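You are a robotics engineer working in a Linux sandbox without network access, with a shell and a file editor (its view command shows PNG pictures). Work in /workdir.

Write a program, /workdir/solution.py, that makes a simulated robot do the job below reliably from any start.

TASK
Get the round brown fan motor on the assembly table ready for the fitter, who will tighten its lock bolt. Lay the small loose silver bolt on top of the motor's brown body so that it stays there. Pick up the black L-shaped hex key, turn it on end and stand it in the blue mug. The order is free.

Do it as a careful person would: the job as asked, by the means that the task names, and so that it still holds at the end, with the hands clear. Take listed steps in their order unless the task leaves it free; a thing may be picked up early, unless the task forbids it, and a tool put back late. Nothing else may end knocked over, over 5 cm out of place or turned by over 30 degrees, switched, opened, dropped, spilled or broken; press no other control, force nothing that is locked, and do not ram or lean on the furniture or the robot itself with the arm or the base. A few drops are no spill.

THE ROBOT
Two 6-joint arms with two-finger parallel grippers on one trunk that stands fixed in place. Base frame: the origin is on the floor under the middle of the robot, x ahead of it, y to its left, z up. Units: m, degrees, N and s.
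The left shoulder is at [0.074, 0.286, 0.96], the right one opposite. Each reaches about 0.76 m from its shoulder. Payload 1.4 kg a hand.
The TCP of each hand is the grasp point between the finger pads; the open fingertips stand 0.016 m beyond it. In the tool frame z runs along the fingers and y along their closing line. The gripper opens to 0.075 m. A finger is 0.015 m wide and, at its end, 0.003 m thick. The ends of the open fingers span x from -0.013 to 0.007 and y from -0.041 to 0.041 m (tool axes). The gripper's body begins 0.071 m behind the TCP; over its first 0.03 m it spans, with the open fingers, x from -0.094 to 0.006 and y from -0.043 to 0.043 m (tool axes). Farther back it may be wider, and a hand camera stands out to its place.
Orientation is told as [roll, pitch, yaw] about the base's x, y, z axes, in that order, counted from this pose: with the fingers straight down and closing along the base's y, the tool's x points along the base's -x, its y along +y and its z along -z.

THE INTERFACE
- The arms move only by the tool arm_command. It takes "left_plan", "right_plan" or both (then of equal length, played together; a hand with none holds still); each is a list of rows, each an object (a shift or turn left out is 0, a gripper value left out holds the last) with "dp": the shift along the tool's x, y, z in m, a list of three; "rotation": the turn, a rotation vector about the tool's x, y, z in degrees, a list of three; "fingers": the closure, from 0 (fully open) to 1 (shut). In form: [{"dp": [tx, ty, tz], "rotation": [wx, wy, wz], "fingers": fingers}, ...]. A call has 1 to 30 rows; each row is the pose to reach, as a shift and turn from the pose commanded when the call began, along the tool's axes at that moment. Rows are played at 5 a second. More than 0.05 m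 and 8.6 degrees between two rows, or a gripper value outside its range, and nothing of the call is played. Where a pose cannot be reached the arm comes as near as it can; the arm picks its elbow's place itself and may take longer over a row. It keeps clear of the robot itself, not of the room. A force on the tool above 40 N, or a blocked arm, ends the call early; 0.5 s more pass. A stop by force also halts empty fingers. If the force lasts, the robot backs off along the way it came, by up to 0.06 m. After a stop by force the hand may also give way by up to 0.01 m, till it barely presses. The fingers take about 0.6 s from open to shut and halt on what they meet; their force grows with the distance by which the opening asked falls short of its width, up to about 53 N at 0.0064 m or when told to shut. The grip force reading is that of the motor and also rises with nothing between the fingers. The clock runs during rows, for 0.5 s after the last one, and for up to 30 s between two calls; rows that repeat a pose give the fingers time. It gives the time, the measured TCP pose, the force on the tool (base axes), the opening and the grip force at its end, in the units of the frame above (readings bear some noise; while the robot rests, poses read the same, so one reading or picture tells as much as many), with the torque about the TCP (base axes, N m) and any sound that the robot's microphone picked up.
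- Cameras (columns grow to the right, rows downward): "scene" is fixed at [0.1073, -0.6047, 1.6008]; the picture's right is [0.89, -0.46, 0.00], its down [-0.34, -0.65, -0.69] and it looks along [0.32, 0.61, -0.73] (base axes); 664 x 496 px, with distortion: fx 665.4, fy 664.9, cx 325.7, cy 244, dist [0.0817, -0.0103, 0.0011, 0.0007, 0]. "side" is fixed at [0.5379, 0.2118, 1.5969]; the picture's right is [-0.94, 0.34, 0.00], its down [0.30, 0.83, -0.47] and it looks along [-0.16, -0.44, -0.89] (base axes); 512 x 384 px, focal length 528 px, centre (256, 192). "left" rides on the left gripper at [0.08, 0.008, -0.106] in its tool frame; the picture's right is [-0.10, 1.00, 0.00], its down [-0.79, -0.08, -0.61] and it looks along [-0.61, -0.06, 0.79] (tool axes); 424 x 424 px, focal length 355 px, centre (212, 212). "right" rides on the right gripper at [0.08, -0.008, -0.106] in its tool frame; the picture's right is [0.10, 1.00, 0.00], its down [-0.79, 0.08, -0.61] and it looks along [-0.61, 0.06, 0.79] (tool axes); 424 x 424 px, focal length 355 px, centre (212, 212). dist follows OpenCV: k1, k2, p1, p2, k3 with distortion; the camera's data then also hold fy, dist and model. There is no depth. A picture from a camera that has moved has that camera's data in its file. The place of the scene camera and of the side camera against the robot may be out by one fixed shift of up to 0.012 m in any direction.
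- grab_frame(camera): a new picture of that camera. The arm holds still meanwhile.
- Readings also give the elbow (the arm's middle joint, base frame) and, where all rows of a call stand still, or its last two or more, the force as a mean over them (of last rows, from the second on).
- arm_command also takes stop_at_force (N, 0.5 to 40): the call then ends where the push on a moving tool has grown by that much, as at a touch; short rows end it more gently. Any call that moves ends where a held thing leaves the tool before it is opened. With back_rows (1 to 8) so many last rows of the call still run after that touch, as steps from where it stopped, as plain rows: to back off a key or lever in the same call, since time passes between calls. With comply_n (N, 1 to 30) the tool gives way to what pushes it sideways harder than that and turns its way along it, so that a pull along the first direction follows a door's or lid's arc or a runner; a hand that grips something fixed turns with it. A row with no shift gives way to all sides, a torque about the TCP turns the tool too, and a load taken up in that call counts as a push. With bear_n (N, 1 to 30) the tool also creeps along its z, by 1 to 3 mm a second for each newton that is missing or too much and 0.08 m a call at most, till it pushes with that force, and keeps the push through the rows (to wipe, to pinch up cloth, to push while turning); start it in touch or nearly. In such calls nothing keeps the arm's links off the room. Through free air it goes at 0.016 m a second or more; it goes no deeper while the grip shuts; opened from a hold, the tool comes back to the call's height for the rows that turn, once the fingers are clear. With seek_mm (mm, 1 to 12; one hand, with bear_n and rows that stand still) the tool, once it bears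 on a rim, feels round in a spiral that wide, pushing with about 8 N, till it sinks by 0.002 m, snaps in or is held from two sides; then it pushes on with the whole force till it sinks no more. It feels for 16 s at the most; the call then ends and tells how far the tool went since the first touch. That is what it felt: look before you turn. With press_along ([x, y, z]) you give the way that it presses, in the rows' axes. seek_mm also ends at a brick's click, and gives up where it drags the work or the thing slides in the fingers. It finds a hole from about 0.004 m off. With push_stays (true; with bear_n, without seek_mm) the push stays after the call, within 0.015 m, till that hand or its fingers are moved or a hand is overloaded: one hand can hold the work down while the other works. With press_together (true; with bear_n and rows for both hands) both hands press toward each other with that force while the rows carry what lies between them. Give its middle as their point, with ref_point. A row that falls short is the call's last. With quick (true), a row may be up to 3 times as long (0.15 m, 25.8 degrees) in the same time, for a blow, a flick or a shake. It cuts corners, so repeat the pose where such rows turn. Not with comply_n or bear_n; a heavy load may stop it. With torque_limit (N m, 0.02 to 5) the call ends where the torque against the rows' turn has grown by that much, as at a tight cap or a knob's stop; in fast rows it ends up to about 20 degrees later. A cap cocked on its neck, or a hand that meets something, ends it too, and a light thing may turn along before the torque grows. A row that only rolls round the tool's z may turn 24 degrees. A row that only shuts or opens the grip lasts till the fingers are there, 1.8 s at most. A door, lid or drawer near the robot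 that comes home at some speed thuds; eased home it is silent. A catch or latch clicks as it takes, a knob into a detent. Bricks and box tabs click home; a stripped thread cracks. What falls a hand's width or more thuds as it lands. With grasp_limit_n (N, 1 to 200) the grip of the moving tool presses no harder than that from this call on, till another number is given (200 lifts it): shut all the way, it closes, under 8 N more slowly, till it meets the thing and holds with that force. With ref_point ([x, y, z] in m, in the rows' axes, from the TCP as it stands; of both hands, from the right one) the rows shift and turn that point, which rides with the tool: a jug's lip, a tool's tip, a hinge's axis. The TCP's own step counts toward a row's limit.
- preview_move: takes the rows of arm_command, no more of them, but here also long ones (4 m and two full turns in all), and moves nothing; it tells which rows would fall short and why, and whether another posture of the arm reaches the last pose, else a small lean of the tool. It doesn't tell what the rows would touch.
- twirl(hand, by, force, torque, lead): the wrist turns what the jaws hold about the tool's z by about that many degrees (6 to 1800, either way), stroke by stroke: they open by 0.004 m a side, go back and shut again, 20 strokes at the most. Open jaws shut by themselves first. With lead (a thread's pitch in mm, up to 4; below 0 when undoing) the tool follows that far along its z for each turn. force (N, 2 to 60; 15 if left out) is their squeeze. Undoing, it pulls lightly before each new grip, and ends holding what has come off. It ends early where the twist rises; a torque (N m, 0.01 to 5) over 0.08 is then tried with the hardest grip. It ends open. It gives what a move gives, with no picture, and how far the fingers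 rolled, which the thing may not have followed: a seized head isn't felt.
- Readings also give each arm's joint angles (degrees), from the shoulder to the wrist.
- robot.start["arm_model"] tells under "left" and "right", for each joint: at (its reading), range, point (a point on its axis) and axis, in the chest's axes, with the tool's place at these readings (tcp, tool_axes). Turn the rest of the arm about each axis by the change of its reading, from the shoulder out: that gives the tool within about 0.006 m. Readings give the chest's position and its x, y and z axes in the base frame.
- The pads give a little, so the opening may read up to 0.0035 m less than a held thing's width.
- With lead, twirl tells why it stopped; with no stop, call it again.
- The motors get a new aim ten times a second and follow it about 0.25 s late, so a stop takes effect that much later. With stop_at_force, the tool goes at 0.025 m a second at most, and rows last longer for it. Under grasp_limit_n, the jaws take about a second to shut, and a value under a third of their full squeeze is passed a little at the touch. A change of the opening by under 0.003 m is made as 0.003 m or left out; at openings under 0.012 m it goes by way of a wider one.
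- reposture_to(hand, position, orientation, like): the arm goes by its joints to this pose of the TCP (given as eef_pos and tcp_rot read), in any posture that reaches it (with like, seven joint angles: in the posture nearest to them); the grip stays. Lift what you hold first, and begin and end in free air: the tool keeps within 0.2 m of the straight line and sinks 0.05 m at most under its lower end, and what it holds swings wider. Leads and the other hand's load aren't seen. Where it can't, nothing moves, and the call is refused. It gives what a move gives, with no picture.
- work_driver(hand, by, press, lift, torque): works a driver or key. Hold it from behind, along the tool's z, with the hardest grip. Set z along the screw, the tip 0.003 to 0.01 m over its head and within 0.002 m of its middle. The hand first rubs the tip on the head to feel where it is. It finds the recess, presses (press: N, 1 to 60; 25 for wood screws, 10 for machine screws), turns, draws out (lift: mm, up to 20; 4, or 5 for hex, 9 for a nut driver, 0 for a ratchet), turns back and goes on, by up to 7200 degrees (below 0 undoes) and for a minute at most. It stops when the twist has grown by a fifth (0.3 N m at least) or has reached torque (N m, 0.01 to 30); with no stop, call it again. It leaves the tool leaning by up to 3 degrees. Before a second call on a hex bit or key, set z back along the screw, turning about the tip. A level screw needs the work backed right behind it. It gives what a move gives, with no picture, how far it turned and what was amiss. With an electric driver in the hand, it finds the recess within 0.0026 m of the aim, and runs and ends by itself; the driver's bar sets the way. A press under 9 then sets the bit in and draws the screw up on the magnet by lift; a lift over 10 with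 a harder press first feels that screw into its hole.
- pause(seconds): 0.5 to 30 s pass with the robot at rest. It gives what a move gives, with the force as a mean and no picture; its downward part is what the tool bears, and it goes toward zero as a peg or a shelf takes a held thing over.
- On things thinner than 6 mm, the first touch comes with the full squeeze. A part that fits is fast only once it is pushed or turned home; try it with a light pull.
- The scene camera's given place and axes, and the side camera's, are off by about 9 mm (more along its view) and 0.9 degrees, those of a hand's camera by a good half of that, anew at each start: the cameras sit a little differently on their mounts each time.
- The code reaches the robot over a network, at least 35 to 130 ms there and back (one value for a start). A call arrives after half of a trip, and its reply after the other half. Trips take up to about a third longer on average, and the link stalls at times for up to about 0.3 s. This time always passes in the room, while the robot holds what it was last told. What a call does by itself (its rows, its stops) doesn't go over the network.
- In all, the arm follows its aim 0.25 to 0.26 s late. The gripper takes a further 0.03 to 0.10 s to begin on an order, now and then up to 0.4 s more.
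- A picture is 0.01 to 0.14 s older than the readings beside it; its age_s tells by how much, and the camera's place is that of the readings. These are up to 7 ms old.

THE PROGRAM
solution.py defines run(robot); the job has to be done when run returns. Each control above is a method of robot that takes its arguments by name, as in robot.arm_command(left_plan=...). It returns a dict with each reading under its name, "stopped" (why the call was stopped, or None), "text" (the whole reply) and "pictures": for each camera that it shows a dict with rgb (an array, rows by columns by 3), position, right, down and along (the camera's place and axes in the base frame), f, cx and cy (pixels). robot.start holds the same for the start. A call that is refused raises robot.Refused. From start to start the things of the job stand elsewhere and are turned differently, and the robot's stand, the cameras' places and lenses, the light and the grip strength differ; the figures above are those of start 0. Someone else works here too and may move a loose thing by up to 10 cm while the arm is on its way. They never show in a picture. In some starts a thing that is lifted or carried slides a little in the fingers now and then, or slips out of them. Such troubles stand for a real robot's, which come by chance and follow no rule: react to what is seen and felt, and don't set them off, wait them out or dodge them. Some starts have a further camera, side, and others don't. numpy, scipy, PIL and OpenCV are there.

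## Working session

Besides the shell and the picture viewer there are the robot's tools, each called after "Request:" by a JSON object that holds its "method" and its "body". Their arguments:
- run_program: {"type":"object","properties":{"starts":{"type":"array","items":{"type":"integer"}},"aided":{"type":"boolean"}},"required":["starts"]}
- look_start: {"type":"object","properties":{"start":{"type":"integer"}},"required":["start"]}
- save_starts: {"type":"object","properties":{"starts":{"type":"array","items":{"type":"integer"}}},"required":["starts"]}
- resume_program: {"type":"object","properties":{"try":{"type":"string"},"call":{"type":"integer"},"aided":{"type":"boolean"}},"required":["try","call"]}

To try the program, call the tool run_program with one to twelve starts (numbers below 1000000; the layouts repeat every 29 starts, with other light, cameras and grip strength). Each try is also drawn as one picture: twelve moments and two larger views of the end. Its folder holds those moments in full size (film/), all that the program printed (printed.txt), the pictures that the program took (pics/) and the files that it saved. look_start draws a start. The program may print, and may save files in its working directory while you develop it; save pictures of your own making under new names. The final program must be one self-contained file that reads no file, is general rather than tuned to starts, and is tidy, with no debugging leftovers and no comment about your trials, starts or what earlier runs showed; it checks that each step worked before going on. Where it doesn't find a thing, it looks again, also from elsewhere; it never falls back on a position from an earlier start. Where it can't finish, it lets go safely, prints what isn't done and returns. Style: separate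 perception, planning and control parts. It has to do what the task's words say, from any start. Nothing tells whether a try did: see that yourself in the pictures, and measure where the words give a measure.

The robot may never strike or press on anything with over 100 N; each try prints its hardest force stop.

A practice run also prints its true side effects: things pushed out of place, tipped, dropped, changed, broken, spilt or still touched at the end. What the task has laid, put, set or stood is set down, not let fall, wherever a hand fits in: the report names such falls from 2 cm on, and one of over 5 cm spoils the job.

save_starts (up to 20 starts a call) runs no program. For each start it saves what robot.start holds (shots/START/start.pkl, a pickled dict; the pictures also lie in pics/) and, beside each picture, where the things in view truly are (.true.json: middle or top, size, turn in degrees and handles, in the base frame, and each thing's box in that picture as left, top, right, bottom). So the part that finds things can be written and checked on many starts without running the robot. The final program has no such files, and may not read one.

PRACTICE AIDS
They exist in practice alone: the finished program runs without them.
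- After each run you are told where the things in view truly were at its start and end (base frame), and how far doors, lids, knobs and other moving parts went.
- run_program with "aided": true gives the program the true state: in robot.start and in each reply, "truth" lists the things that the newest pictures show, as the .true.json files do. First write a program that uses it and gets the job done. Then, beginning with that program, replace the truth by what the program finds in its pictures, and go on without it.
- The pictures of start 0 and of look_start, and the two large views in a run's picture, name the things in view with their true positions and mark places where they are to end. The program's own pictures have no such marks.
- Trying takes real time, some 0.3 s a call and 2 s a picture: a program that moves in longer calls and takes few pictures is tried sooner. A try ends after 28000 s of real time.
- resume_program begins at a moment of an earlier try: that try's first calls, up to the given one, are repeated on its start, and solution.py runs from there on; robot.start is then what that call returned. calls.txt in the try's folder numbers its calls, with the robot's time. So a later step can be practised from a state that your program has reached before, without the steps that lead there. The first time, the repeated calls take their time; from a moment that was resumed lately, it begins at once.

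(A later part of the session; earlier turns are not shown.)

```bash
cd /workdir && cat src/30_calibration.py src/40_planning.py
```

```text
# ---------------------------------------------------------------------------
# Calibration
# ---------------------------------------------------------------------------
@dataclass
class Reading:
    """The tool as the motors read it, and how it shifts and turns with each joint."""
    point: np.ndarray
    axes: np.ndarray
    shift_slope: np.ndarray
    turn_slope: np.ndarray


class ArmModel:
    """Turns one arm's readings into true poses, given the errors of its joints and of its camera's mount.

    Each method takes the errors found so far, or an array of other sets of errors.
    """
    JOINTS, MOUNT_TURN, MOUNT_SHIFT, STAND_SHIFT = slice(0, 6), slice(6, 9), slice(9, 12), slice(12, 15)
    SPREAD = np.repeat([0.8, 1.6, 2.4, 0.5, 0.005, 0.002], [3, 2, 1, 3, 3, 3])

    def __init__(self, mount):
        self.given_mount = mount
        self.errors = np.zeros(len(self.SPREAD))
        self.fingertips, self.touches = {}, []

    def mount(self, errors=None):
        errors = self.errors if errors is None else errors
        return self.given_mount.placed(self.given_mount.position + errors[..., self.MOUNT_SHIFT],
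                                       turn(errors[..., self.MOUNT_TURN]) @ self.given_mount.axes)

    def tool(self, reading, errors=None):
        """True TCP and tool axes at a reading."""
        errors = self.errors if errors is None else errors
        joints = errors[..., self.JOINTS]
        return (reading.point + turned(reading.shift_slope, joints) + errors[..., self.STAND_SHIFT],
                turn(turned(reading.turn_slope, joints)) @ reading.axes)

    def as_read(self, true):
        """TCP and tool axes that the motors read when the tool is truly there."""
        return self.tool(true, -self.errors)

    def camera(self, reading, errors=None):
        point, axes = self.tool(reading, errors)
        mount = self.mount(errors)
        return mount.placed(point + turned(axes, mount.position), axes @ mount.axes)

    def residuals(self, errors):
        yield errors / self.SPREAD
        for side, pixels in self.fingertips.items():
            yield (self.mount(errors).project(fingertip(side)) - np.median(pixels, axis=0)) / 0.7
        for reading in self.touches:
            point, axes = self.tool(reading, errors)
            yield (point[:, 2:] + (axes[:, 2] @ FINGER_ENDS.T).min(1, keepdims=True) - TABLE_Z) / 0.0012


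class Calibration:
    """Fits the errors of both arms to all that is known so far.

    That is where the fingertips show in the pictures, where the fingers have
    touched the table, that the motor and the mug stand upright, and that a resting
    thing is in one place from all viewpoints.
    """
    MISFIT_OF_MOVED_THING = 16.0

    def __init__(self, models):
        self.models = list(models)
        self.sightings, self.rests, self.last_rest = [], np.zeros((0, 3)), {}
        self.misfit = 0.0

    def add_fingertip(self, model, side, pixel):
        model.fingertips.setdefault(side, []).append(pixel)
        self.fit()

    def add_touch(self, model, reading):
        model.touches.append(reading)
        self.fit()

    def add_sighting(self, model, reading, thing):
        """Take in a sighting; one that does not fit the earlier ones means that the thing has moved."""
        values, misfit = self.values, self.misfit
        if thing.name in self.last_rest:
            self.sightings.append((model, reading, thing, self.last_rest[thing.name]))
            self.fit()
            if self.misfit < misfit + self.MISFIT_OF_MOVED_THING:
                return
            self.sightings.pop()
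            self.values = values
        self.last_rest[thing.name] = len(self.rests)
        self.rests = np.r_[self.rests, [np.r_[thing.place[:2], thing.heading or 0.0]]]
        self.sightings.append((model, reading, thing, self.last_rest[thing.name]))
        self.fit()

    def forget(self, name):
        self.last_rest.pop(name, None)

    def placed(self, thing):
        """The thing at the place that fits all its sightings."""
        if thing.name not in self.last_rest:
            return thing
        return replace(thing, place=np.r_[self.rests[self.last_rest[thing.name], :2], thing.place[2]])

    @property
    def values(self):
        return np.concatenate([*(model.errors for model in self.models), self.rests.ravel()])

    @values.setter
    def values(self, values):
        errors, self.rests = self.split(values)
        for model in self.models:
            model.errors = errors[model]

    def split(self, values):
        *errors, rests = np.split(values, len(ArmModel.SPREAD) * (1 + np.arange(len(self.models))), axis=-1)
        return dict(zip(self.models, errors)), rests.reshape(*values.shape[:-1], -1, 3)

    def residuals(self, values):
        """A row of residuals for each row of values."""
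        errors, rests = self.split(values)
        parts = [((rests - self.rests) / [1.0, 1.0, 100.0]).reshape(len(values), -1)]
        for model in self.models:
            parts += model.residuals(errors[model])
        for model, reading, thing, rest in self.sightings:
            camera = model.camera(reading, errors[model])
            place = rests[:, rest] * [1, 1, 0] + UP * (TABLE_Z + REST_HEIGHT[thing.name])
            marks = [place + turned(turn(rests[:, rest] * UP), own) for own, _ in thing.marks]
            parts += [(camera.project(mark) - pixel) / 2.0 for mark, (_, pixel) in zip(marks, thing.marks)]
            if thing.distance:
                parts.append((np.linalg.norm(marks[0] - camera.position, axis=1, keepdims=True) / thing.distance - 1) / 0.015)
            if thing.upright:
                direction, doubt = thing.upright
                parts.append(np.degrees(camera.axes @ direction)[:, :2] / np.hypot(0.6, 0.5 * doubt))
        return np.concatenate(parts, axis=1)

    def fit(self):
        scale = np.r_[np.tile(ArmModel.SPREAD, len(self.models)), np.tile([0.01, 0.01, 5.0], len(self.rests))]

        def slopes(values):
            rows = self.residuals(np.r_[[values], values + np.diag(1e-4 * scale)])
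            return (rows[1:] - rows[0]).T / (1e-4 * scale)

        result = least_squares(lambda values: self.residuals(values[None])[0], self.values, slopes,
                               x_scale=scale, loss="huber", f_scale=2.5, ftol=1e-4, max_nfev=25)
        self.values, self.misfit = result.x, 2 * result.cost
# ---------------------------------------------------------------------------
# Planning
# ---------------------------------------------------------------------------
class Obstacle:
    """Upright cylinders of one radius and height, standing on the table."""

    def __init__(self, name, places, radius, height):
        self.name, self.radius, self.top = name, radius, TABLE_Z + height
        self.places = cKDTree(np.atleast_2d(places)[:, :2])

    def distance(self, points):
        """Distance of each point, negative inside; far from the obstacle it is a lower bound."""
        outside = np.maximum(np.maximum(self.places.mins - points[..., :2], points[..., :2] - self.places.maxes), 0)
        beside, above = np.hypot(outside[..., 0], outside[..., 1]) - self.radius, points[..., 2] - self.top
        if self.places.n > 1:
            near = np.maximum(beside, above) < 0.08
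            beside[near] = self.places.query(points[near][:, :2])[0] - self.radius
        return np.hypot(np.maximum(beside, 0), np.maximum(above, 0)) + np.minimum(np.maximum(beside, above), 0)


ROBOT_BODY = (Obstacle("trunk", np.column_stack(combinations([0.05], np.arange(-0.42, 0.43, 0.04))), 0.115, 0.085),
              Obstacle("shoulders", [[0.06, -0.30], [0.06, 0.30]], 0.065, 0.25))


def obstacles_of(things, tote_cells, bold):
    """All that the arms have to keep clear of; what is only guessed at gets less room if bold.

    Guessed at are the mug's handle, which may point anywhere, the key, which may stand
    in the mug unless it is known to be elsewhere, and the stores to the left of the post.
    """
    obstacles, doubt = [Obstacle("table", [0.0, 0.0], 2.0, 0.0)], 0.025 * bold
    if "motor" in things:
        obstacles += [Obstacle("motor", things["motor"].place, MOTOR_RADIUS, MOTOR_HEIGHT),
                      Obstacle("shaft", things["motor"].place, SHAFT_RADIUS, SHAFT_HEIGHT)]
    if "mug" in things:
        obstacles += [Obstacle("mug", things["mug"].place, MUG_RADIUS, MUG_HEIGHT),
                      Obstacle("handle", things["mug"].place, MUG_HANDLE_REACH - doubt, MUG_HEIGHT - 0.01)]
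        if "key" not in things:
            obstacles.append(Obstacle("standing key", things["mug"].place, MUG_RADIUS + 0.01, KEY_LONG + 0.008))
    obstacles += [Obstacle(name, points_of(things[name]), 0.008, 0.008) for name in ("key", "bolt") if name in things]
    if "post" in things:
        stores = things["post"].place[:2] + np.column_stack(combinations(np.arange(-0.18, 0.0, 0.04), np.arange(0.15, 0.4, 0.04)))
        obstacles += [Obstacle("post", things["post"].place, 0.8 * POST_SIDE, 1.0),
                      Obstacle("stores", stores, 0.09 - doubt, STORES_HEIGHT),
                      Obstacle("back stores", stores + [0.15, 0.02], 0.09 - doubt, 1.0)]
    if len(tote_cells):
        obstacles.append(Obstacle("tote", tote_cells, 0.02, TOTE_HEIGHT))
    return obstacles


def finger_spheres(opening):
    """Spheres (x, y, z, radius) that fill the two fingers, in the tool frame."""
    spheres = []
    for share in (0.05, 0.25, 0.5, 0.75, 1.0):
        radius = 0.003 + 0.011 * share
        for x in np.linspace(TIP_X[1] - radius, TIP_X[0] - 0.09 * share + radius, 1 + round(3 * share)):
            spheres += [[x, side * (opening / 2 + radius), TIP_Z - 0.086 * share, radius] for side in (-1, 1)]
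    return np.array(spheres)


HAND_SPHERES = np.array([[x, y, -0.09, 0.022] for x in (-0.074, -0.044, -0.014) for y in (-0.025, 0.025)]
                        + [[-0.044, 0.0, -0.125, 0.036], [0.01, 0.0, -0.13, 0.012],
                           [0.045, 0.0, -0.122, 0.012], [0.084, 0.0, -0.112, 0.019]])


def arm_spheres(posture):
    """Centres and radii of spheres that fill the arm from its shoulder to its wrist."""
    _, shoulder, elbow, knuckle, wrist, _ = np.moveaxis(posture.pivots, -2, 0)
    centres = ([wrist, wrist + 0.04 * posture.directions[..., 4, :]]
               + [knuckle + share * (elbow - knuckle) for share in (0.0, 0.25, 0.5, 0.75)]
               + [elbow + share * (shoulder - elbow) for share in (0.0, 0.3, 0.6)])
    return np.stack(centres, -2), np.full(len(centres), 0.045)


class Planner:
    """Rates poses of one arm by reach and clearance, and finds routes between them."""
    LEAST_SLACK, GOOD_SLACK = 4.0, 14.0
    LEAST_CLEARANCE, GOOD_CLEARANCE = 0.004, 0.030
    CEILING = TABLE_Z + 0.25      # for the TCP, so that the wrist stays under the shelf

    def __init__(self, kinematics, mount, obstacles, opening, load=None):
        self.kinematics, self.mount, self.obstacles = kinematics, mount, obstacles
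        self.opening, self.load = opening, np.zeros((0, 4)) if load is None else load

    def holding(self, opening, taken, load=None):
        """The planner for a hand with this opening, at or with the thing named."""
        return Planner(self.kinematics, self.mount, [each for each in self.obstacles if each.name != taken], opening, load)

    def rating(self, pose, touching=()):
        """1 with room to spare, 0 at the least that will do. The fingers may come near the things named."""
        axes = pose.axes
        posture = self.kinematics.posture(pose.point, axes)
        fingers = np.r_[finger_spheres(self.opening), self.load]
        own = np.r_[fingers, HAND_SPHERES]
        centres, radii = arm_spheres(posture)
        centres = np.concatenate([pose.point[..., None, :] + own[:, :3] @ np.swapaxes(axes, -1, -2), centres], -2)
        radii = np.r_[own[:, 3], radii]
        clearance = np.min([(part.distance(centres[..., :len(own), :]) - own[:, 3]).min(-1) for part in ROBOT_BODY], axis=0)
        for obstacle in self.obstacles:
            first = len(fingers) if obstacle.name in touching else 0
            clearance = np.minimum(clearance, (obstacle.distance(centres[..., first:, :]) - radii[first:]).min(-1))
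        return np.minimum.reduce([(posture.slack - self.LEAST_SLACK) / (self.GOOD_SLACK - self.LEAST_SLACK),
                                  (clearance - self.LEAST_CLEARANCE) / (self.GOOD_CLEARANCE - self.LEAST_CLEARANCE),
                                  (self.CEILING - pose.point[..., 2]) / 0.001, np.ones_like(clearance)])

    def rating_of_descent(self, pose, height, touching=()):
        return np.minimum.reduce([self.rating(pose.raised(share * height), touching) for share in (0.0, 0.5, 1.0)])

    def rating_of_grip(self, grip, pose=None):
        """Rating of taking a thing from the table, or of laying it down at another pose."""
        return self.holding(grip.opening, grip.thing.name).rating_of_descent(pose or grip.pose, 0.045, touching=("table",))

    def route(self, start, goal):
        """Waypoints of the shortest of the safest ways to a pose, or None."""
        ends = min(self.rating(start), self.rating(goal), 0.9)
        best, best_value = None, -np.inf
        for waypoints in self.route_choices(start, goal):
            poses = Pose.along([start, *waypoints], 0.012, 4.0)
            worst = self.rating(poses).min()
            value = min(worst, ends) - len(poses.yaw) / 300
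            if worst > min(ends, 0.0) - 0.1 and value > best_value:
                best, best_value = waypoints, value
                if len(waypoints) == 1 and worst >= ends - 0.05:
                    break
        return best

    def route_choices(self, start, goal):
        def over(pose, height, lean, pull):
            point = np.r_[pose.point[:2], max(pose.point[2], TABLE_Z + height)]
            return Pose(point - pull * level(self.kinematics.facing(point)), pose.yaw, max(pose.lean, lean))

        yield [goal]
        for height, lean, pull in zip(*combinations([0.10, 0.16, 0.21], [0.0, 20.0, 40.0], [0.0, 0.07, 0.16])):
            first, last = over(start, height, lean, pull), over(goal, height, lean, pull)
            yield from ([first, goal], [last, goal], [first, last, goal])
            middle = Pose((first.point + last.point) / 2, (first.yaw + last.yaw) / 2, max(first.lean, last.lean))
            yield [first, replace(middle, yaw=self.kinematics.facing(middle.point)), last, goal]

    def sight_line(self, row):
        """Direction, in the tool frame, of the ray through the middle of a picture row."""
        line = self.mount.axes @ [0.0, (row - self.mount.centre[1]) / self.mount.focal[1], 1.0]
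        return line / np.linalg.norm(line)

    def look_pose(self, target, distance, row, yaw, lean):
        """The pose nearest to the one asked for from which the camera sees a target in this row, or None."""
        yaws, leans, distances = combinations(yaw + np.arange(-120.0, 121.0, 10.0), np.arange(-10.0, 56.0, 5.0),
                                              distance * np.array([1.0, 1.15, 1.3, 1.6]))
        poses = Pose.carrying(self.mount.position + distances[:, None] * self.sight_line(row), target,
                              self.kinematics.unwound(yaws, target), leans)
        rating = self.rating(poses) - 9 * (poses.point[:, 2] < TABLE_Z + 0.035)
        choice = best_of(rating, np.abs(yaws - yaw) / 120 + np.abs(leans - lean) / 60 + distances / distance - 1)
        return None if choice is None else poses[choice[0]]


def best_of(rating, cost):
    """Index and worth of the best of some choices, or None if none of them will do."""
    worth = np.where(rating >= 0, np.sqrt(np.abs(rating)) - cost, -np.inf)
    index = int(np.argmax(worth))
    return (index, float(worth[index])) if np.isfinite(worth[index]) else None


@dataclass
class Grip:
    """How a lying thing is taken: the pose, the opening before, the widths expected after, and how good that is."""
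    thing: Thing
    pose: Pose
    opening: float
    least_width: float
    greatest_width: float
    worth: float = 0.0

    @property
    def leeway(self):
        """How much the pads may miss sideways of the closing line; a grip across a shaft may sit anywhere along it."""
        return 0.002 * (self.opening == NARROW_OPENING)

    @property
    def load(self):
        """Spheres (x, y, z, radius) that fill the held thing, in the tool frame."""
        points = (points_of(self.thing) - self.pose.point) @ self.pose.axes
        return np.column_stack([points, np.full(len(points), 0.004)])


NARROW_OPENING, WIDE_OPENING = 0.026, 0.060


def pinch_point(lean, height):
    """The middle of the finger pads, in the tool frame, at this height when the tips touch the table."""
    heights = PAD_CORNERS @ tool_axes(0.0, lean)[2]
    lowest = int(np.argmin(heights))
    edges = slice(lowest, None, -1), slice(lowest, None)
    return np.mean([[np.interp(heights[lowest] + height, heights[edge], values) for values in PAD_CORNERS[edge].T]
                    for edge in edges], axis=0)


def pinch(planner, thing, place, yaw, lean):
    return Pose.carrying(pinch_point(lean, REST_HEIGHT[thing.name]), place, planner.kinematics.unwound(yaw, place), lean)


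def grip_across(planner, thing, place, yaw, lean, cost):
    """A grip across the bolt's shank or a leg of the key, which runs through the place along yaw."""
    return Grip(thing, pinch(planner, thing, place, yaw, lean), NARROW_OPENING, 0.0012, 0.013, -cost)


def pose_like(grip, planner, thing):
    """The pose of the same grip on the thing lying otherwise; its place and heading may be arrays."""
    swing = thing.heading - grip.thing.heading
    point = thing.place + turned(turn(np.multiply.outer(swing, UP)), grip.pose.point - grip.thing.place)
    return Pose(point, planner.kinematics.unwound(grip.pose.yaw + swing, point), grip.pose.lean + 0 * swing)


def grip_like(grip, planner, thing):
    """The same grip on the thing as it is now seen; either end of the bolt will do."""
    if thing.name == "bolt":
        thing = replace(thing, heading=grip.thing.heading + wrap(2 * (thing.heading - grip.thing.heading)) / 2)
    return replace(grip, thing=thing, pose=pose_like(grip, planner, thing))


# --- bolt ------------------------------------------------------------------
BOLT_RELEASE, BOLT_SEAT_RADIUS = 0.046, 0.028


def bolt_grips(planner, bolt):
    """Grips on the bolt's two ends, from which it can be laid down at any lean."""
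    return [Grip(bolt, pinch(planner, bolt, bolt.place, bolt.heading + across, lean),
                 WIDE_OPENING, 0.028, 0.041, -abs(lean - 10) / 80)
            for across, lean in zip(*combinations([-90.0, 90.0], np.arange(-20.0, 41.0, 5.0)))]


def plan_bolt_seat(planner, motor, grip):
    """The pose that lays the held bolt on the flat top of the motor, across the near side of the shaft."""
    facing = planner.kinematics.facing(motor.place)
    yaws, leans = combinations(facing + np.arange(-90.0, 91.0, 10.0), np.arange(10.0, 66.0, 2.5))
    seats = motor.place + UP * (MOTOR_HEIGHT + BOLT_AXIS_HEIGHT) - BOLT_SEAT_RADIUS * level(yaws)
    poses = Pose.carrying(grip.load[:, :3].mean(0), seats, yaws, leans)
    rating = planner.holding(BOLT_RELEASE, "bolt").rating_of_descent(poses, 0.045, touching=("motor", "shaft"))
    choice = best_of(rating, np.abs(yaws - facing) / 200 + np.abs(leans - 30) / 100)
    return choice and (poses[choice[0]], choice[1])


# --- key -------------------------------------------------------------------
KEY_RELEASE, KEY_ENTRY_HEIGHT = 0.014, 0.10
KEY_HOLD_FROM_TIP, KEY_HOLD_FROM_CORNER = 0.011, 0.016
KEY_AHEAD_AT_RIM = 0.019      # of the mug's axis, so that the key has little way to tip


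def key_grips(planner, key):
    """Grips near one end of the long leg, which runs on towards the camera. The corner is the better foot."""
    return [grip_across(planner, key, key.place + hold * level(key.heading), key.heading + swing, lean,
                        cost + abs(lean + 8) / 100)
            for hold, swing, cost in ((KEY_LONG - KEY_HOLD_FROM_TIP, 0.0, 0.0), (KEY_HOLD_FROM_CORNER, 180.0, 0.25))
            for lean in np.arange(-28.0, 13.0, 4.0)]


def plan_key_stand(planner, mug, grip):
    """The pose that stands the held key on the mug's floor, tilted a little and close to the far rim."""
    facing = planner.kinematics.facing(mug.place)
    yaws, tilts, backs = combinations(facing + np.arange(-90.0, 91.0, 10.0), np.arange(12.0, 25.0, 3.0), [0.0, 0.008, 0.016])
    leans = grip.pose.lean + 90.0 - tilts
    corner, *_, tip, _, short_tip = grip.load[:, :3]
    foot = tip if np.linalg.norm(tip) > np.linalg.norm(corner) else 0.6 * corner + 0.4 * short_tip
    ahead = KEY_AHEAD_AT_RIM - backs - (MUG_HEIGHT - MUG_FLOOR) * np.tan(np.radians(tilts))
    poses = Pose.carrying(foot, mug.place + UP * (MUG_FLOOR + KEY_RADIUS) + ahead[:, None] * level(yaws), yaws, leans)
    rating = planner.holding(KEY_RELEASE, "key").rating_of_descent(poses, KEY_ENTRY_HEIGHT, touching=("mug", "handle"))
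    choice = best_of(rating - 9 * ((leans > 80) | (ahead < -0.02)),
                     np.abs(yaws - facing) / 200 + (tilts - 12) / 40 + backs / 0.04)
    return choice and (poses[choice[0]], choice[1])


# --- both ------------------------------------------------------------------
GRIPS = {"bolt": bolt_grips, "key": key_grips}
SEATS = {"bolt": plan_bolt_seat, "key": plan_key_stand}


def plan_grip(planner, thing, holder, wherever=False):
    """The best grip from which the thing can be set on or into its holder; wherever: if it lay just right."""
    def worth(grip, rating, seat_worth):
        return grip.worth + min(np.sqrt(rating), seat_worth) + 0.2 * (seat_worth - 1)

    rated = [(grip, 1.0 if wherever else planner.rating_of_grip(grip)) for grip in GRIPS[thing.name](planner, thing)]
    best = None
    for grip, rating in sorted((pair for pair in rated if pair[1] >= 0), key=lambda pair: -worth(*pair, 1.0)):
        if best and best.worth > worth(grip, rating, 1.0) - 0.05:
            break
        seat = SEATS[thing.name](planner, holder, grip)
        if seat and (best is None or worth(grip, rating, seat[1]) > best.worth):
            best = replace(grip, worth=worth(grip, rating, seat[1]))
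    return best


def spare_grips(planner, thing):
    """The best few of all the grips by which a thing can be lifted."""
    holds = [(thing.heading, 0.0, 0.0)]
    if thing.name == "key":
        holds = [(thing.heading, share * KEY_LONG, abs(share - 0.4) / 3) for share in (0.2, 0.4, 0.6, 0.85)]
        holds.append((thing.heading + 90.0 * thing.side, 0.65 * KEY_SHORT, 0.3))
    grips = [grip_across(planner, thing, thing.place + hold * level(heading), heading + swing, lean, cost + abs(lean - 5) / 150)
             for heading, hold, cost in holds for swing in (0.0, 180.0) for lean in np.arange(-20.0, 51.0, 10.0)]
    rated = [(grip, planner.rating_of_grip(grip)) for grip in grips + bolt_grips(planner, thing) * (thing.name == "bolt")]
    grips = [replace(grip, worth=grip.worth + np.sqrt(rating)) for grip, rating in rated if rating >= 0]
    return sorted(grips, key=lambda grip: -grip.worth)[:6]


def free_spots(planner, grip, bare_cells):
    """Ways for a thing to lie on bare table so that this arm can take it with such a grip, and their ratings."""
    xs, ys, headings = combinations(*(np.arange(low, high, 0.03) for low, high in WORK_AREA), np.arange(0.0, 360.0, 20.0))
    spots = replace(grip.thing, place=np.column_stack([xs, ys, np.full(len(xs), grip.thing.place[2])]), heading=headings)
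    points = points_of(spots)
    room = np.min([obstacle.distance(points).min(1) for obstacle in planner.obstacles
                   if obstacle.name not in ("table", grip.thing.name)], axis=0)
    free = (room > 0.025) & (cKDTree(bare_cells).query(points, distance_upper_bound=0.008)[0].max(1) < 1)
    spots = replace(spots, place=spots.place[free], heading=headings[free])
    rating = np.minimum(planner.rating_of_grip(grip, pose_like(grip, planner, spots)), (room[free] - 0.02) / 0.03)
    return replace(spots, place=spots.place[rating > 0], heading=spots.heading[rating > 0]), rating[rating > 0]


def plan_put_back(planner, grip, near, bare_cells):
    """The pose and the spot for laying the held thing down close by, or else where it was taken."""
    spots, ratings = free_spots(planner, grip, bare_cells)
    if len(ratings) == 0:
        return grip.pose, grip.thing
    poses = pose_like(grip, planner, spots)
    index, _ = best_of(ratings, np.linalg.norm(poses.point - near.point, axis=1) + np.abs(poses.yaw - near.yaw) / 900)
    return poses[index], replace(spots, place=spots.place[index], heading=spots.heading[index])


def plan_shift(planners, thing, holder, bare_cells):
    """The arm, its grip, its last pose and the spot by which a thing is best laid anew for a good grip."""
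    spares = [(arm, grip) for arm, planner in planners.items() for grip in spare_grips(planner, thing)]
    best, best_worth = None, -np.inf
    for next_planner in planners.values():
        wanted = plan_grip(next_planner, thing, holder, wherever=True)
        spots, ratings = free_spots(next_planner, wanted, bare_cells) if wanted else (None, [])
        for arm, grip in spares if len(ratings) else ():
            poses = pose_like(grip, planners[arm], spots)
            choice = best_of(np.minimum(ratings, planners[arm].rating_of_grip(grip, poses)),
                             np.linalg.norm(poses.point - grip.pose.point, axis=1) + np.abs(poses.yaw - grip.pose.yaw) / 900
                             + 0.15 * (planners[arm] is not next_planner) - grip.worth - wanted.worth)
            if choice and choice[1] > best_worth:
                index, best_worth = choice
                best = arm, grip, poses[index], replace(thing, place=spots.place[index], heading=spots.heading[index])
    return best
```

```bash
cd /workdir && cat src/50_control.py src/55_tracking.py
```

```text
# ---------------------------------------------------------------------------
# Control
# ---------------------------------------------------------------------------
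class Setback(Exception):
    """A step did not work out; the job may try it again."""


def required(result, complaint):
    if result is None:
        raise Setback(complaint)
    return result


class Arm:
    """One arm with its gripper and camera, commanded in true poses."""
    ROW_SHIFT, ROW_TURN, ROWS_PER_CALL = 0.035, 7.0, 22

    def __init__(self, robot, hand):
        self.robot, self.hand = robot, hand
        self.kinematics = Kinematics(robot.start, hand)
        self.grip = None
        self.take(robot.start)
        camera, read = Camera.of(robot.start["pictures"][hand]), self.reading
        self.model = ArmModel(camera.placed(read.axes.T @ (camera.position - read.point), read.axes.T @ camera.axes))

    def take(self, reply):
        """Note the readings of a reply."""
        def value(name):
            return np.array(reply[f"{self.hand}_{name}"], float)

        self.opening, self.force = float(value("gripper_width")), value("force")
        axes = Rotation.from_euler("xyz", value("tcp_rot"), degrees=True).as_matrix() @ FINGERS_DOWN
        self.reading = self.reading_at(value("eef_pos"), axes)
        self.stopped = reply["stopped"]

    def reading_at(self, point, axes):
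        return Reading(point, axes, *self.kinematics.posture(point, axes).slopes())

    @property
    def pose(self):
        point, axes = self.model.tool(self.reading)
        yaw = bearing(axes[:, 1]) - 90.0
        lean = float(np.degrees(np.arctan2(axes[:, 2] @ level(yaw), -axes[2, 2])))
        return Pose(point, self.kinematics.unwound(yaw, point), lean)

    def send(self, rows, **options):
        try:
            self.take(self.robot.arm_command(**{f"{self.hand}_plan": rows}, **options))
        except self.robot.Refused as refusal:
            raise Setback(f"the {self.hand} arm refused a move: {refusal}") from refusal

    def row(self, pose):
        point, axes = self.model.as_read(self.reading_at(pose.point, pose.axes))
        return {"dp": (self.reading.axes.T @ (point - self.reading.point)).tolist(),
                "rotation": turn_of(self.reading.axes.T @ axes).tolist()}

    def move(self, goal, row_shift=ROW_SHIFT):
        """Go to a pose on a straight line, and make up for what the joints' friction swallows of a rise."""
        rising = goal.point[2] > self.pose.point[2] + 0.02
        self.play(Pose.along([self.pose, goal], row_shift, self.ROW_TURN))
        if rising and self.pose.point[2] < goal.point[2] - 0.015:
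            self.play(Pose.along([self.pose, goal], row_shift, self.ROW_TURN))
        if np.linalg.norm(self.pose.point - goal.point) > 0.05:
            raise Setback(f"the {self.hand} arm fell short")

    def play(self, poses):
        count = len(poses.yaw)
        for chunk in np.array_split(np.arange(count), 1 + (count - 1) // self.ROWS_PER_CALL):
            self.send(within_row_limits([self.row(poses[index]) for index in chunk]))
            if self.stopped:
                raise Setback(f"the {self.hand} arm was stopped: {self.stopped}")
        if self.lost_its_load:
            raise Setback(f"the {self.hand} hand is empty")

    @property
    def lost_its_load(self):
        return self.grip is not None and self.opening < self.grip.least_width

    def lower_to(self, pose, heights):
        """Come down on a pose in stages, each of which also corrects the sideways error of the last.

        The joints' friction swallows a centimetre or two when a move reverses, so no stage rises.
        """
        for height in heights:
            self.move(pose.raised(min(height, self.pose.point[2] - pose.point[2])), row_shift=0.012)

    def feel_down(self, floor, patience=1):
        """Creep down until the hand has stalled for so many calls. Tells whether the TCP is then above the floor."""
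        stalls = 0
        while self.pose.point[2] > floor and stalls < patience:
            before = self.reading.point[2]
            self.send([{}] * 5, bear_n=2, press_along=(-UP @ self.reading.axes).tolist())
            stalls = stalls + 1 if self.reading.point[2] > before - 0.002 else 0
        return stalls == patience

    def set_opening(self, opening):
        self.send([{"fingers": 1.0 - opening / FULL_OPENING}] * 2)

    def close_on(self, grip):
        self.set_opening(0.0)
        if not grip.least_width < self.opening < grip.greatest_width:
            raise Setback(f"the {self.hand} hand closed to {self.opening:.4f} m")
        self.grip = grip

    def let_go(self, opening):
        self.grip = None
        self.set_opening(opening)

    def picture(self):
        """A new picture of the hand's camera, with the reading that belongs to it."""
        picture = self.robot.grab_frame(camera=self.hand)["pictures"][self.hand]
        camera, mount = Camera.of(picture), self.model.given_mount
        axes = camera.axes @ mount.axes.T
        return picture["rgb"], self.reading_at(camera.position - axes @ mount.position, axes)


def within_row_limits(rows):
    """The rows, with further ones put in wherever a step is longer than the robot takes."""
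    result, last = [], np.zeros(6)
    for row in rows:
        now = np.r_[row["dp"], row["rotation"]]
        count = int(max(np.linalg.norm((now - last)[:3]) / 0.048, np.linalg.norm((now - last)[3:]) / 8.4)) + 1
        for values in np.linspace(last, now, count + 1)[1:]:
            result.append({"dp": values[:3].tolist(), "rotation": values[3:].tolist()})
        last = now
    return result
@dataclass
class Shot:
    """A picture of a hand's camera with the readings that belong to it."""
    arm: Arm
    rgb: np.ndarray
    reading: Reading
    opening: float

    @property
    def level(self):
        """Whether the camera looks out over the table rather than down on it."""
        return self.reading.axes[2, 2] > -0.85

    def view(self):
        model = self.arm.model
        hidden = hand_mask(model.mount(), self.opening, self.rgb.shape[:2], 5 if len(model.fingertips) == 2 else 18)
        return View(self.rgb, model.camera(self.reading), hidden)


class Bench:
    """What is known about the things on the table, and the looks and moves that keep it up to date."""
    SIDES = {"left": 1, "right": -1}
    # Where each hand surveys the table from: TCP, yaw and lean.
    SURVEY = {"left": [((0.29, 0.24, 1.00), 5, 42), ((0.29, 0.20, 1.01), -10, 12),
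                       ((0.31, 0.02, 1.00), 38, 42), ((0.31, 0.02, 1.01), -5, 15)],
              "right": [((0.29, -0.24, 1.01), -40, 22), ((0.29, -0.24, 1.01), 5, 15)]}
    # How each thing is looked at: height of the aim, distance of the camera, picture row and lean.
    FAR_LOOK = {"motor": (0.04, 0.30, 130, 20), "mug": (0.05, 0.27, 120, 20),
                "key": (0.0, 0.27, 120, 10), "bolt": (0.0, 0.25, 110, 10)}
    NEAR_LOOK = {"motor": (0.05, 0.22, 135, 30), "mug": (0.05, 0.22, 90, 30),
                 "key": (0.0, 0.20, 125, 5), "bolt": (0.0, 0.16, 110, 10)}
    CHECK_LOOK = {"motor": (0.05, 0.24, 130, 10), "mug": (0.06, 0.21, 110, 10)}

    def __init__(self, robot):
        self.robot = robot
        self.arms = {hand: Arm(robot, hand) for hand in self.SIDES}
        self.calibration = Calibration(arm.model for arm in self.arms.values())
        self.fixed_cameras = [name for name in ("scene", "side") if name in robot.start["pictures"]]
        self.things, self.tote, self.bold = {}, np.zeros((0, 3)), False
        self.survey_shots, self.last_shot, self.last_sighting = [], None, None

    # --- moving among the things ---
    def planner(self, arm):
        planner = Planner(arm.kinematics, arm.model.mount(), obstacles_of(self.things, self.tote, self.bold), arm.opening)
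        return planner.holding(arm.opening, arm.grip.thing.name, arm.grip.load) if arm.grip else planner

    def travel(self, arm, goal):
        for waypoint in required(self.planner(arm).route(arm.pose, goal), f"no safe way for the {arm.hand} arm"):
            arm.move(waypoint)

    def travel_if_safe(self, arm, goal):
        """Tells whether there was a safe way."""
        waypoints = goal and self.planner(arm).route(arm.pose, goal)
        for waypoint in waypoints or ():
            arm.move(waypoint)
        return bool(waypoints)

    def park(self, arm):
        outward = 55.0 * self.SIDES[arm.hand]
        place = np.r_[(arm.kinematics.base + 0.27 * level(outward))[:2], TABLE_Z + 0.23]
        if gap(arm.pose.point, place) > 0.05:
            self.travel(arm, Pose(place, outward / 2, 12.0))

    def clear_hands(self, apart_from=None):
        for arm in self.arms.values():
            if arm is not apart_from:
                self.park(arm)

    # --- looking ---
    def shoot(self, arm):
        rgb, reading = arm.picture()
        for side in (-1, 1) if arm.opening > FULL_OPENING - 0.001 else ():
            pixel = find_fingertip(rgb, arm.model.given_mount, side)
            if pixel is not None:
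                self.calibration.add_fingertip(arm.model, side, pixel)
        self.last_shot = Shot(arm, rgb, reading, arm.opening)
        return self.last_shot

    def survey(self):
        """First look at everything, from the fixed cameras and from well above the table."""
        pictures = [self.robot.start["pictures"][name] for name in self.fixed_cameras]
        fixed_views = [View(picture["rgb"], Camera.of(picture)) for picture in pictures]
        self.note_best(fixed_views)
        for arm in sorted(self.arms.values(), key=lambda arm: abs(arm.pose.point[1])):
            self.clear_hands(apart_from=arm)
            for point, yaw, lean in self.SURVEY[arm.hand]:
                if not self.travel_if_safe(arm, Pose(np.array(point), yaw, lean)):
                    continue
                shot = self.shoot(arm)
                self.survey_shots.append(shot)
                for name in ("motor", "mug", "key"):
                    thing = FINDERS[name](shot.view())
                    if thing and thing.score > SURE_SCORE[name]:
                        self.calibration.add_sighting(arm.model, shot.reading, thing)
        self.note_best(fixed_views + [shot.view() for shot in self.survey_shots])
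        self.map_furniture()

    def note_best(self, views):
        """Place each thing where the most views agree on it, as a sure and close one shows it."""
        for name, finder in FINDERS.items():
            seen = [(thing, view.camera.depth(thing.place)) for view in views if (thing := finder(view))]
            votes = [sum(other.score for other, _ in seen if gap(middle_of(other), middle_of(thing)) < 0.06)
                     for thing, _ in seen]
            if max(votes, default=0.0) > SURE_SCORE[name]:
                ranks = [vote + thing.score - distance for vote, (thing, distance) in zip(votes, seen)]
                self.things[name] = seen[int(np.argmax(ranks))][0]

    def map_furniture(self):
        """Place the post and the tote from the survey pictures, with the calibration as it now stands."""
        post = find_post([shot.view() for shot in self.survey_shots if shot.arm.hand == "left" and shot.level])
        if post:
            self.things["post"] = post
        views = [shot.view() for shot in self.survey_shots if shot.arm.hand == "right"]
        self.tote = np.concatenate([np.zeros((0, 3))] + [find_tote(view, find_mug(view)) for view in views])

    def bare_table(self):
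        return np.concatenate([np.zeros((0, 3))] + [find_bare_table(shot.view()) for shot in self.survey_shots])

    def notice_moves(self, view, apart_from):
        """Keep track of the big things wherever a picture happens to show that they were moved."""
        for name in {"motor", "mug"} & self.things.keys() - {apart_from}:
            thing = FINDERS[name](view, self.things[name].place)
            if thing and thing.score > SURE_SCORE[name] and gap(thing.place, self.things[name].place) > 0.035:
                self.things[name] = thing
                self.calibration.forget(name)

    def glance(self, arm, name, near, search):
        """Find a thing near a place in a new picture of the hand's camera."""
        shot = self.shoot(arm)
        view = shot.view()
        self.notice_moves(view, name)
        thing = FINDERS[name](view, near, search)
        if thing is None or thing.score < LEAST_SCORE[name]:
            return None
        self.last_sighting = thing, view.camera, shot
        self.calibration.add_sighting(arm.model, shot.reading, thing)
        self.things = {other.name: self.calibration.placed(other) for other in self.things.values()}
        return self.reread()

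    def confirm(self, arm, name):
        """Make sure, from close by, that a thing has not moved, and refine its place."""
        shot = self.shoot(arm)
        view = shot.view()
        self.notice_moves(view, name)
        thing = required(follow(view, self.things[name]), f"the {name} is no longer where it was")
        self.last_sighting = thing, view.camera, shot
        return self.reread()

    def reread(self):
        """Place the thing last seen anew, with the calibration as it now stands."""
        thing, camera, shot = self.last_sighting
        self.things[thing.name] = seen_anew(thing, camera, shot.arm.model.camera(shot.reading))
        return self.things[thing.name]

    def look_at(self, arm, name, place, look, yaw=None, lean=None):
        height, distance, row, usual_lean = look[name]
        pose = self.planner(arm).look_pose(np.r_[place[:2], TABLE_Z + height], distance, row,
                                           arm.kinematics.facing(place) if yaw is None else yaw,
                                           usual_lean if lean is None else lean)
        return self.glance(arm, name, place, 0.16) if self.travel_if_safe(arm, pose) else None

    def guesses(self, arm, name):
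        """Places where a thing may be: the last known, those that the fixed cameras show, then all over the table."""
        if name in self.things:
            yield middle_of(self.things[name])
        if arm.grip is None:
            self.park(arm)
        seen = []
        for camera in self.fixed_cameras:
            picture = self.robot.grab_frame(camera=camera)["pictures"][camera]
            seen.append(FINDERS[name](View(picture["rgb"], Camera.of(picture))))
        for thing in sorted(filter(None, seen), key=lambda thing: -thing.score):
            yield middle_of(thing)
        places = np.column_stack(combinations([0.37, 0.50, 0.63], np.arange(-0.48, 0.35, 0.16), [TABLE_Z]))
        start = self.things[name].place if name in self.things else arm.kinematics.base
        yield from sorted(places, key=lambda place: gap(place, start))

    def locate(self, arm, name):
        """Find a thing with this arm's camera, wherever it now is."""
        self.clear_hands(apart_from=arm)
        for place in self.guesses(arm, name):
            thing = self.look_at(arm, name, place, self.FAR_LOOK)
            if thing:
                return thing
        self.things.pop(name, None)
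        raise Setback(f"the {name} was not found")

    def inspect(self, arm, *names):
        """Look at these things in turn; that also sharpens the arm's calibration, and with it the furniture."""
        for name in names:
            self.locate(arm, name)
        self.map_furniture()

    def home_in(self, arm, name, plan):
        """Plan on a thing and look at it from near the planned pose, till the look confirms the plan."""
        for _ in range(4):
            before = self.things[name]
            pose = plan(before)
            thing = self.look_at(arm, name, middle_of(before), self.NEAR_LOOK, pose.yaw, min(max(pose.lean, 0), 35))
            if thing is None:
                self.locate(arm, name)
            elif gap(middle_of(thing), middle_of(before)) < 0.02 and abs(arm.pose.yaw - plan(thing).yaw) < 65:
                return thing
        raise Setback(f"the {name} did not stay in sight")
```

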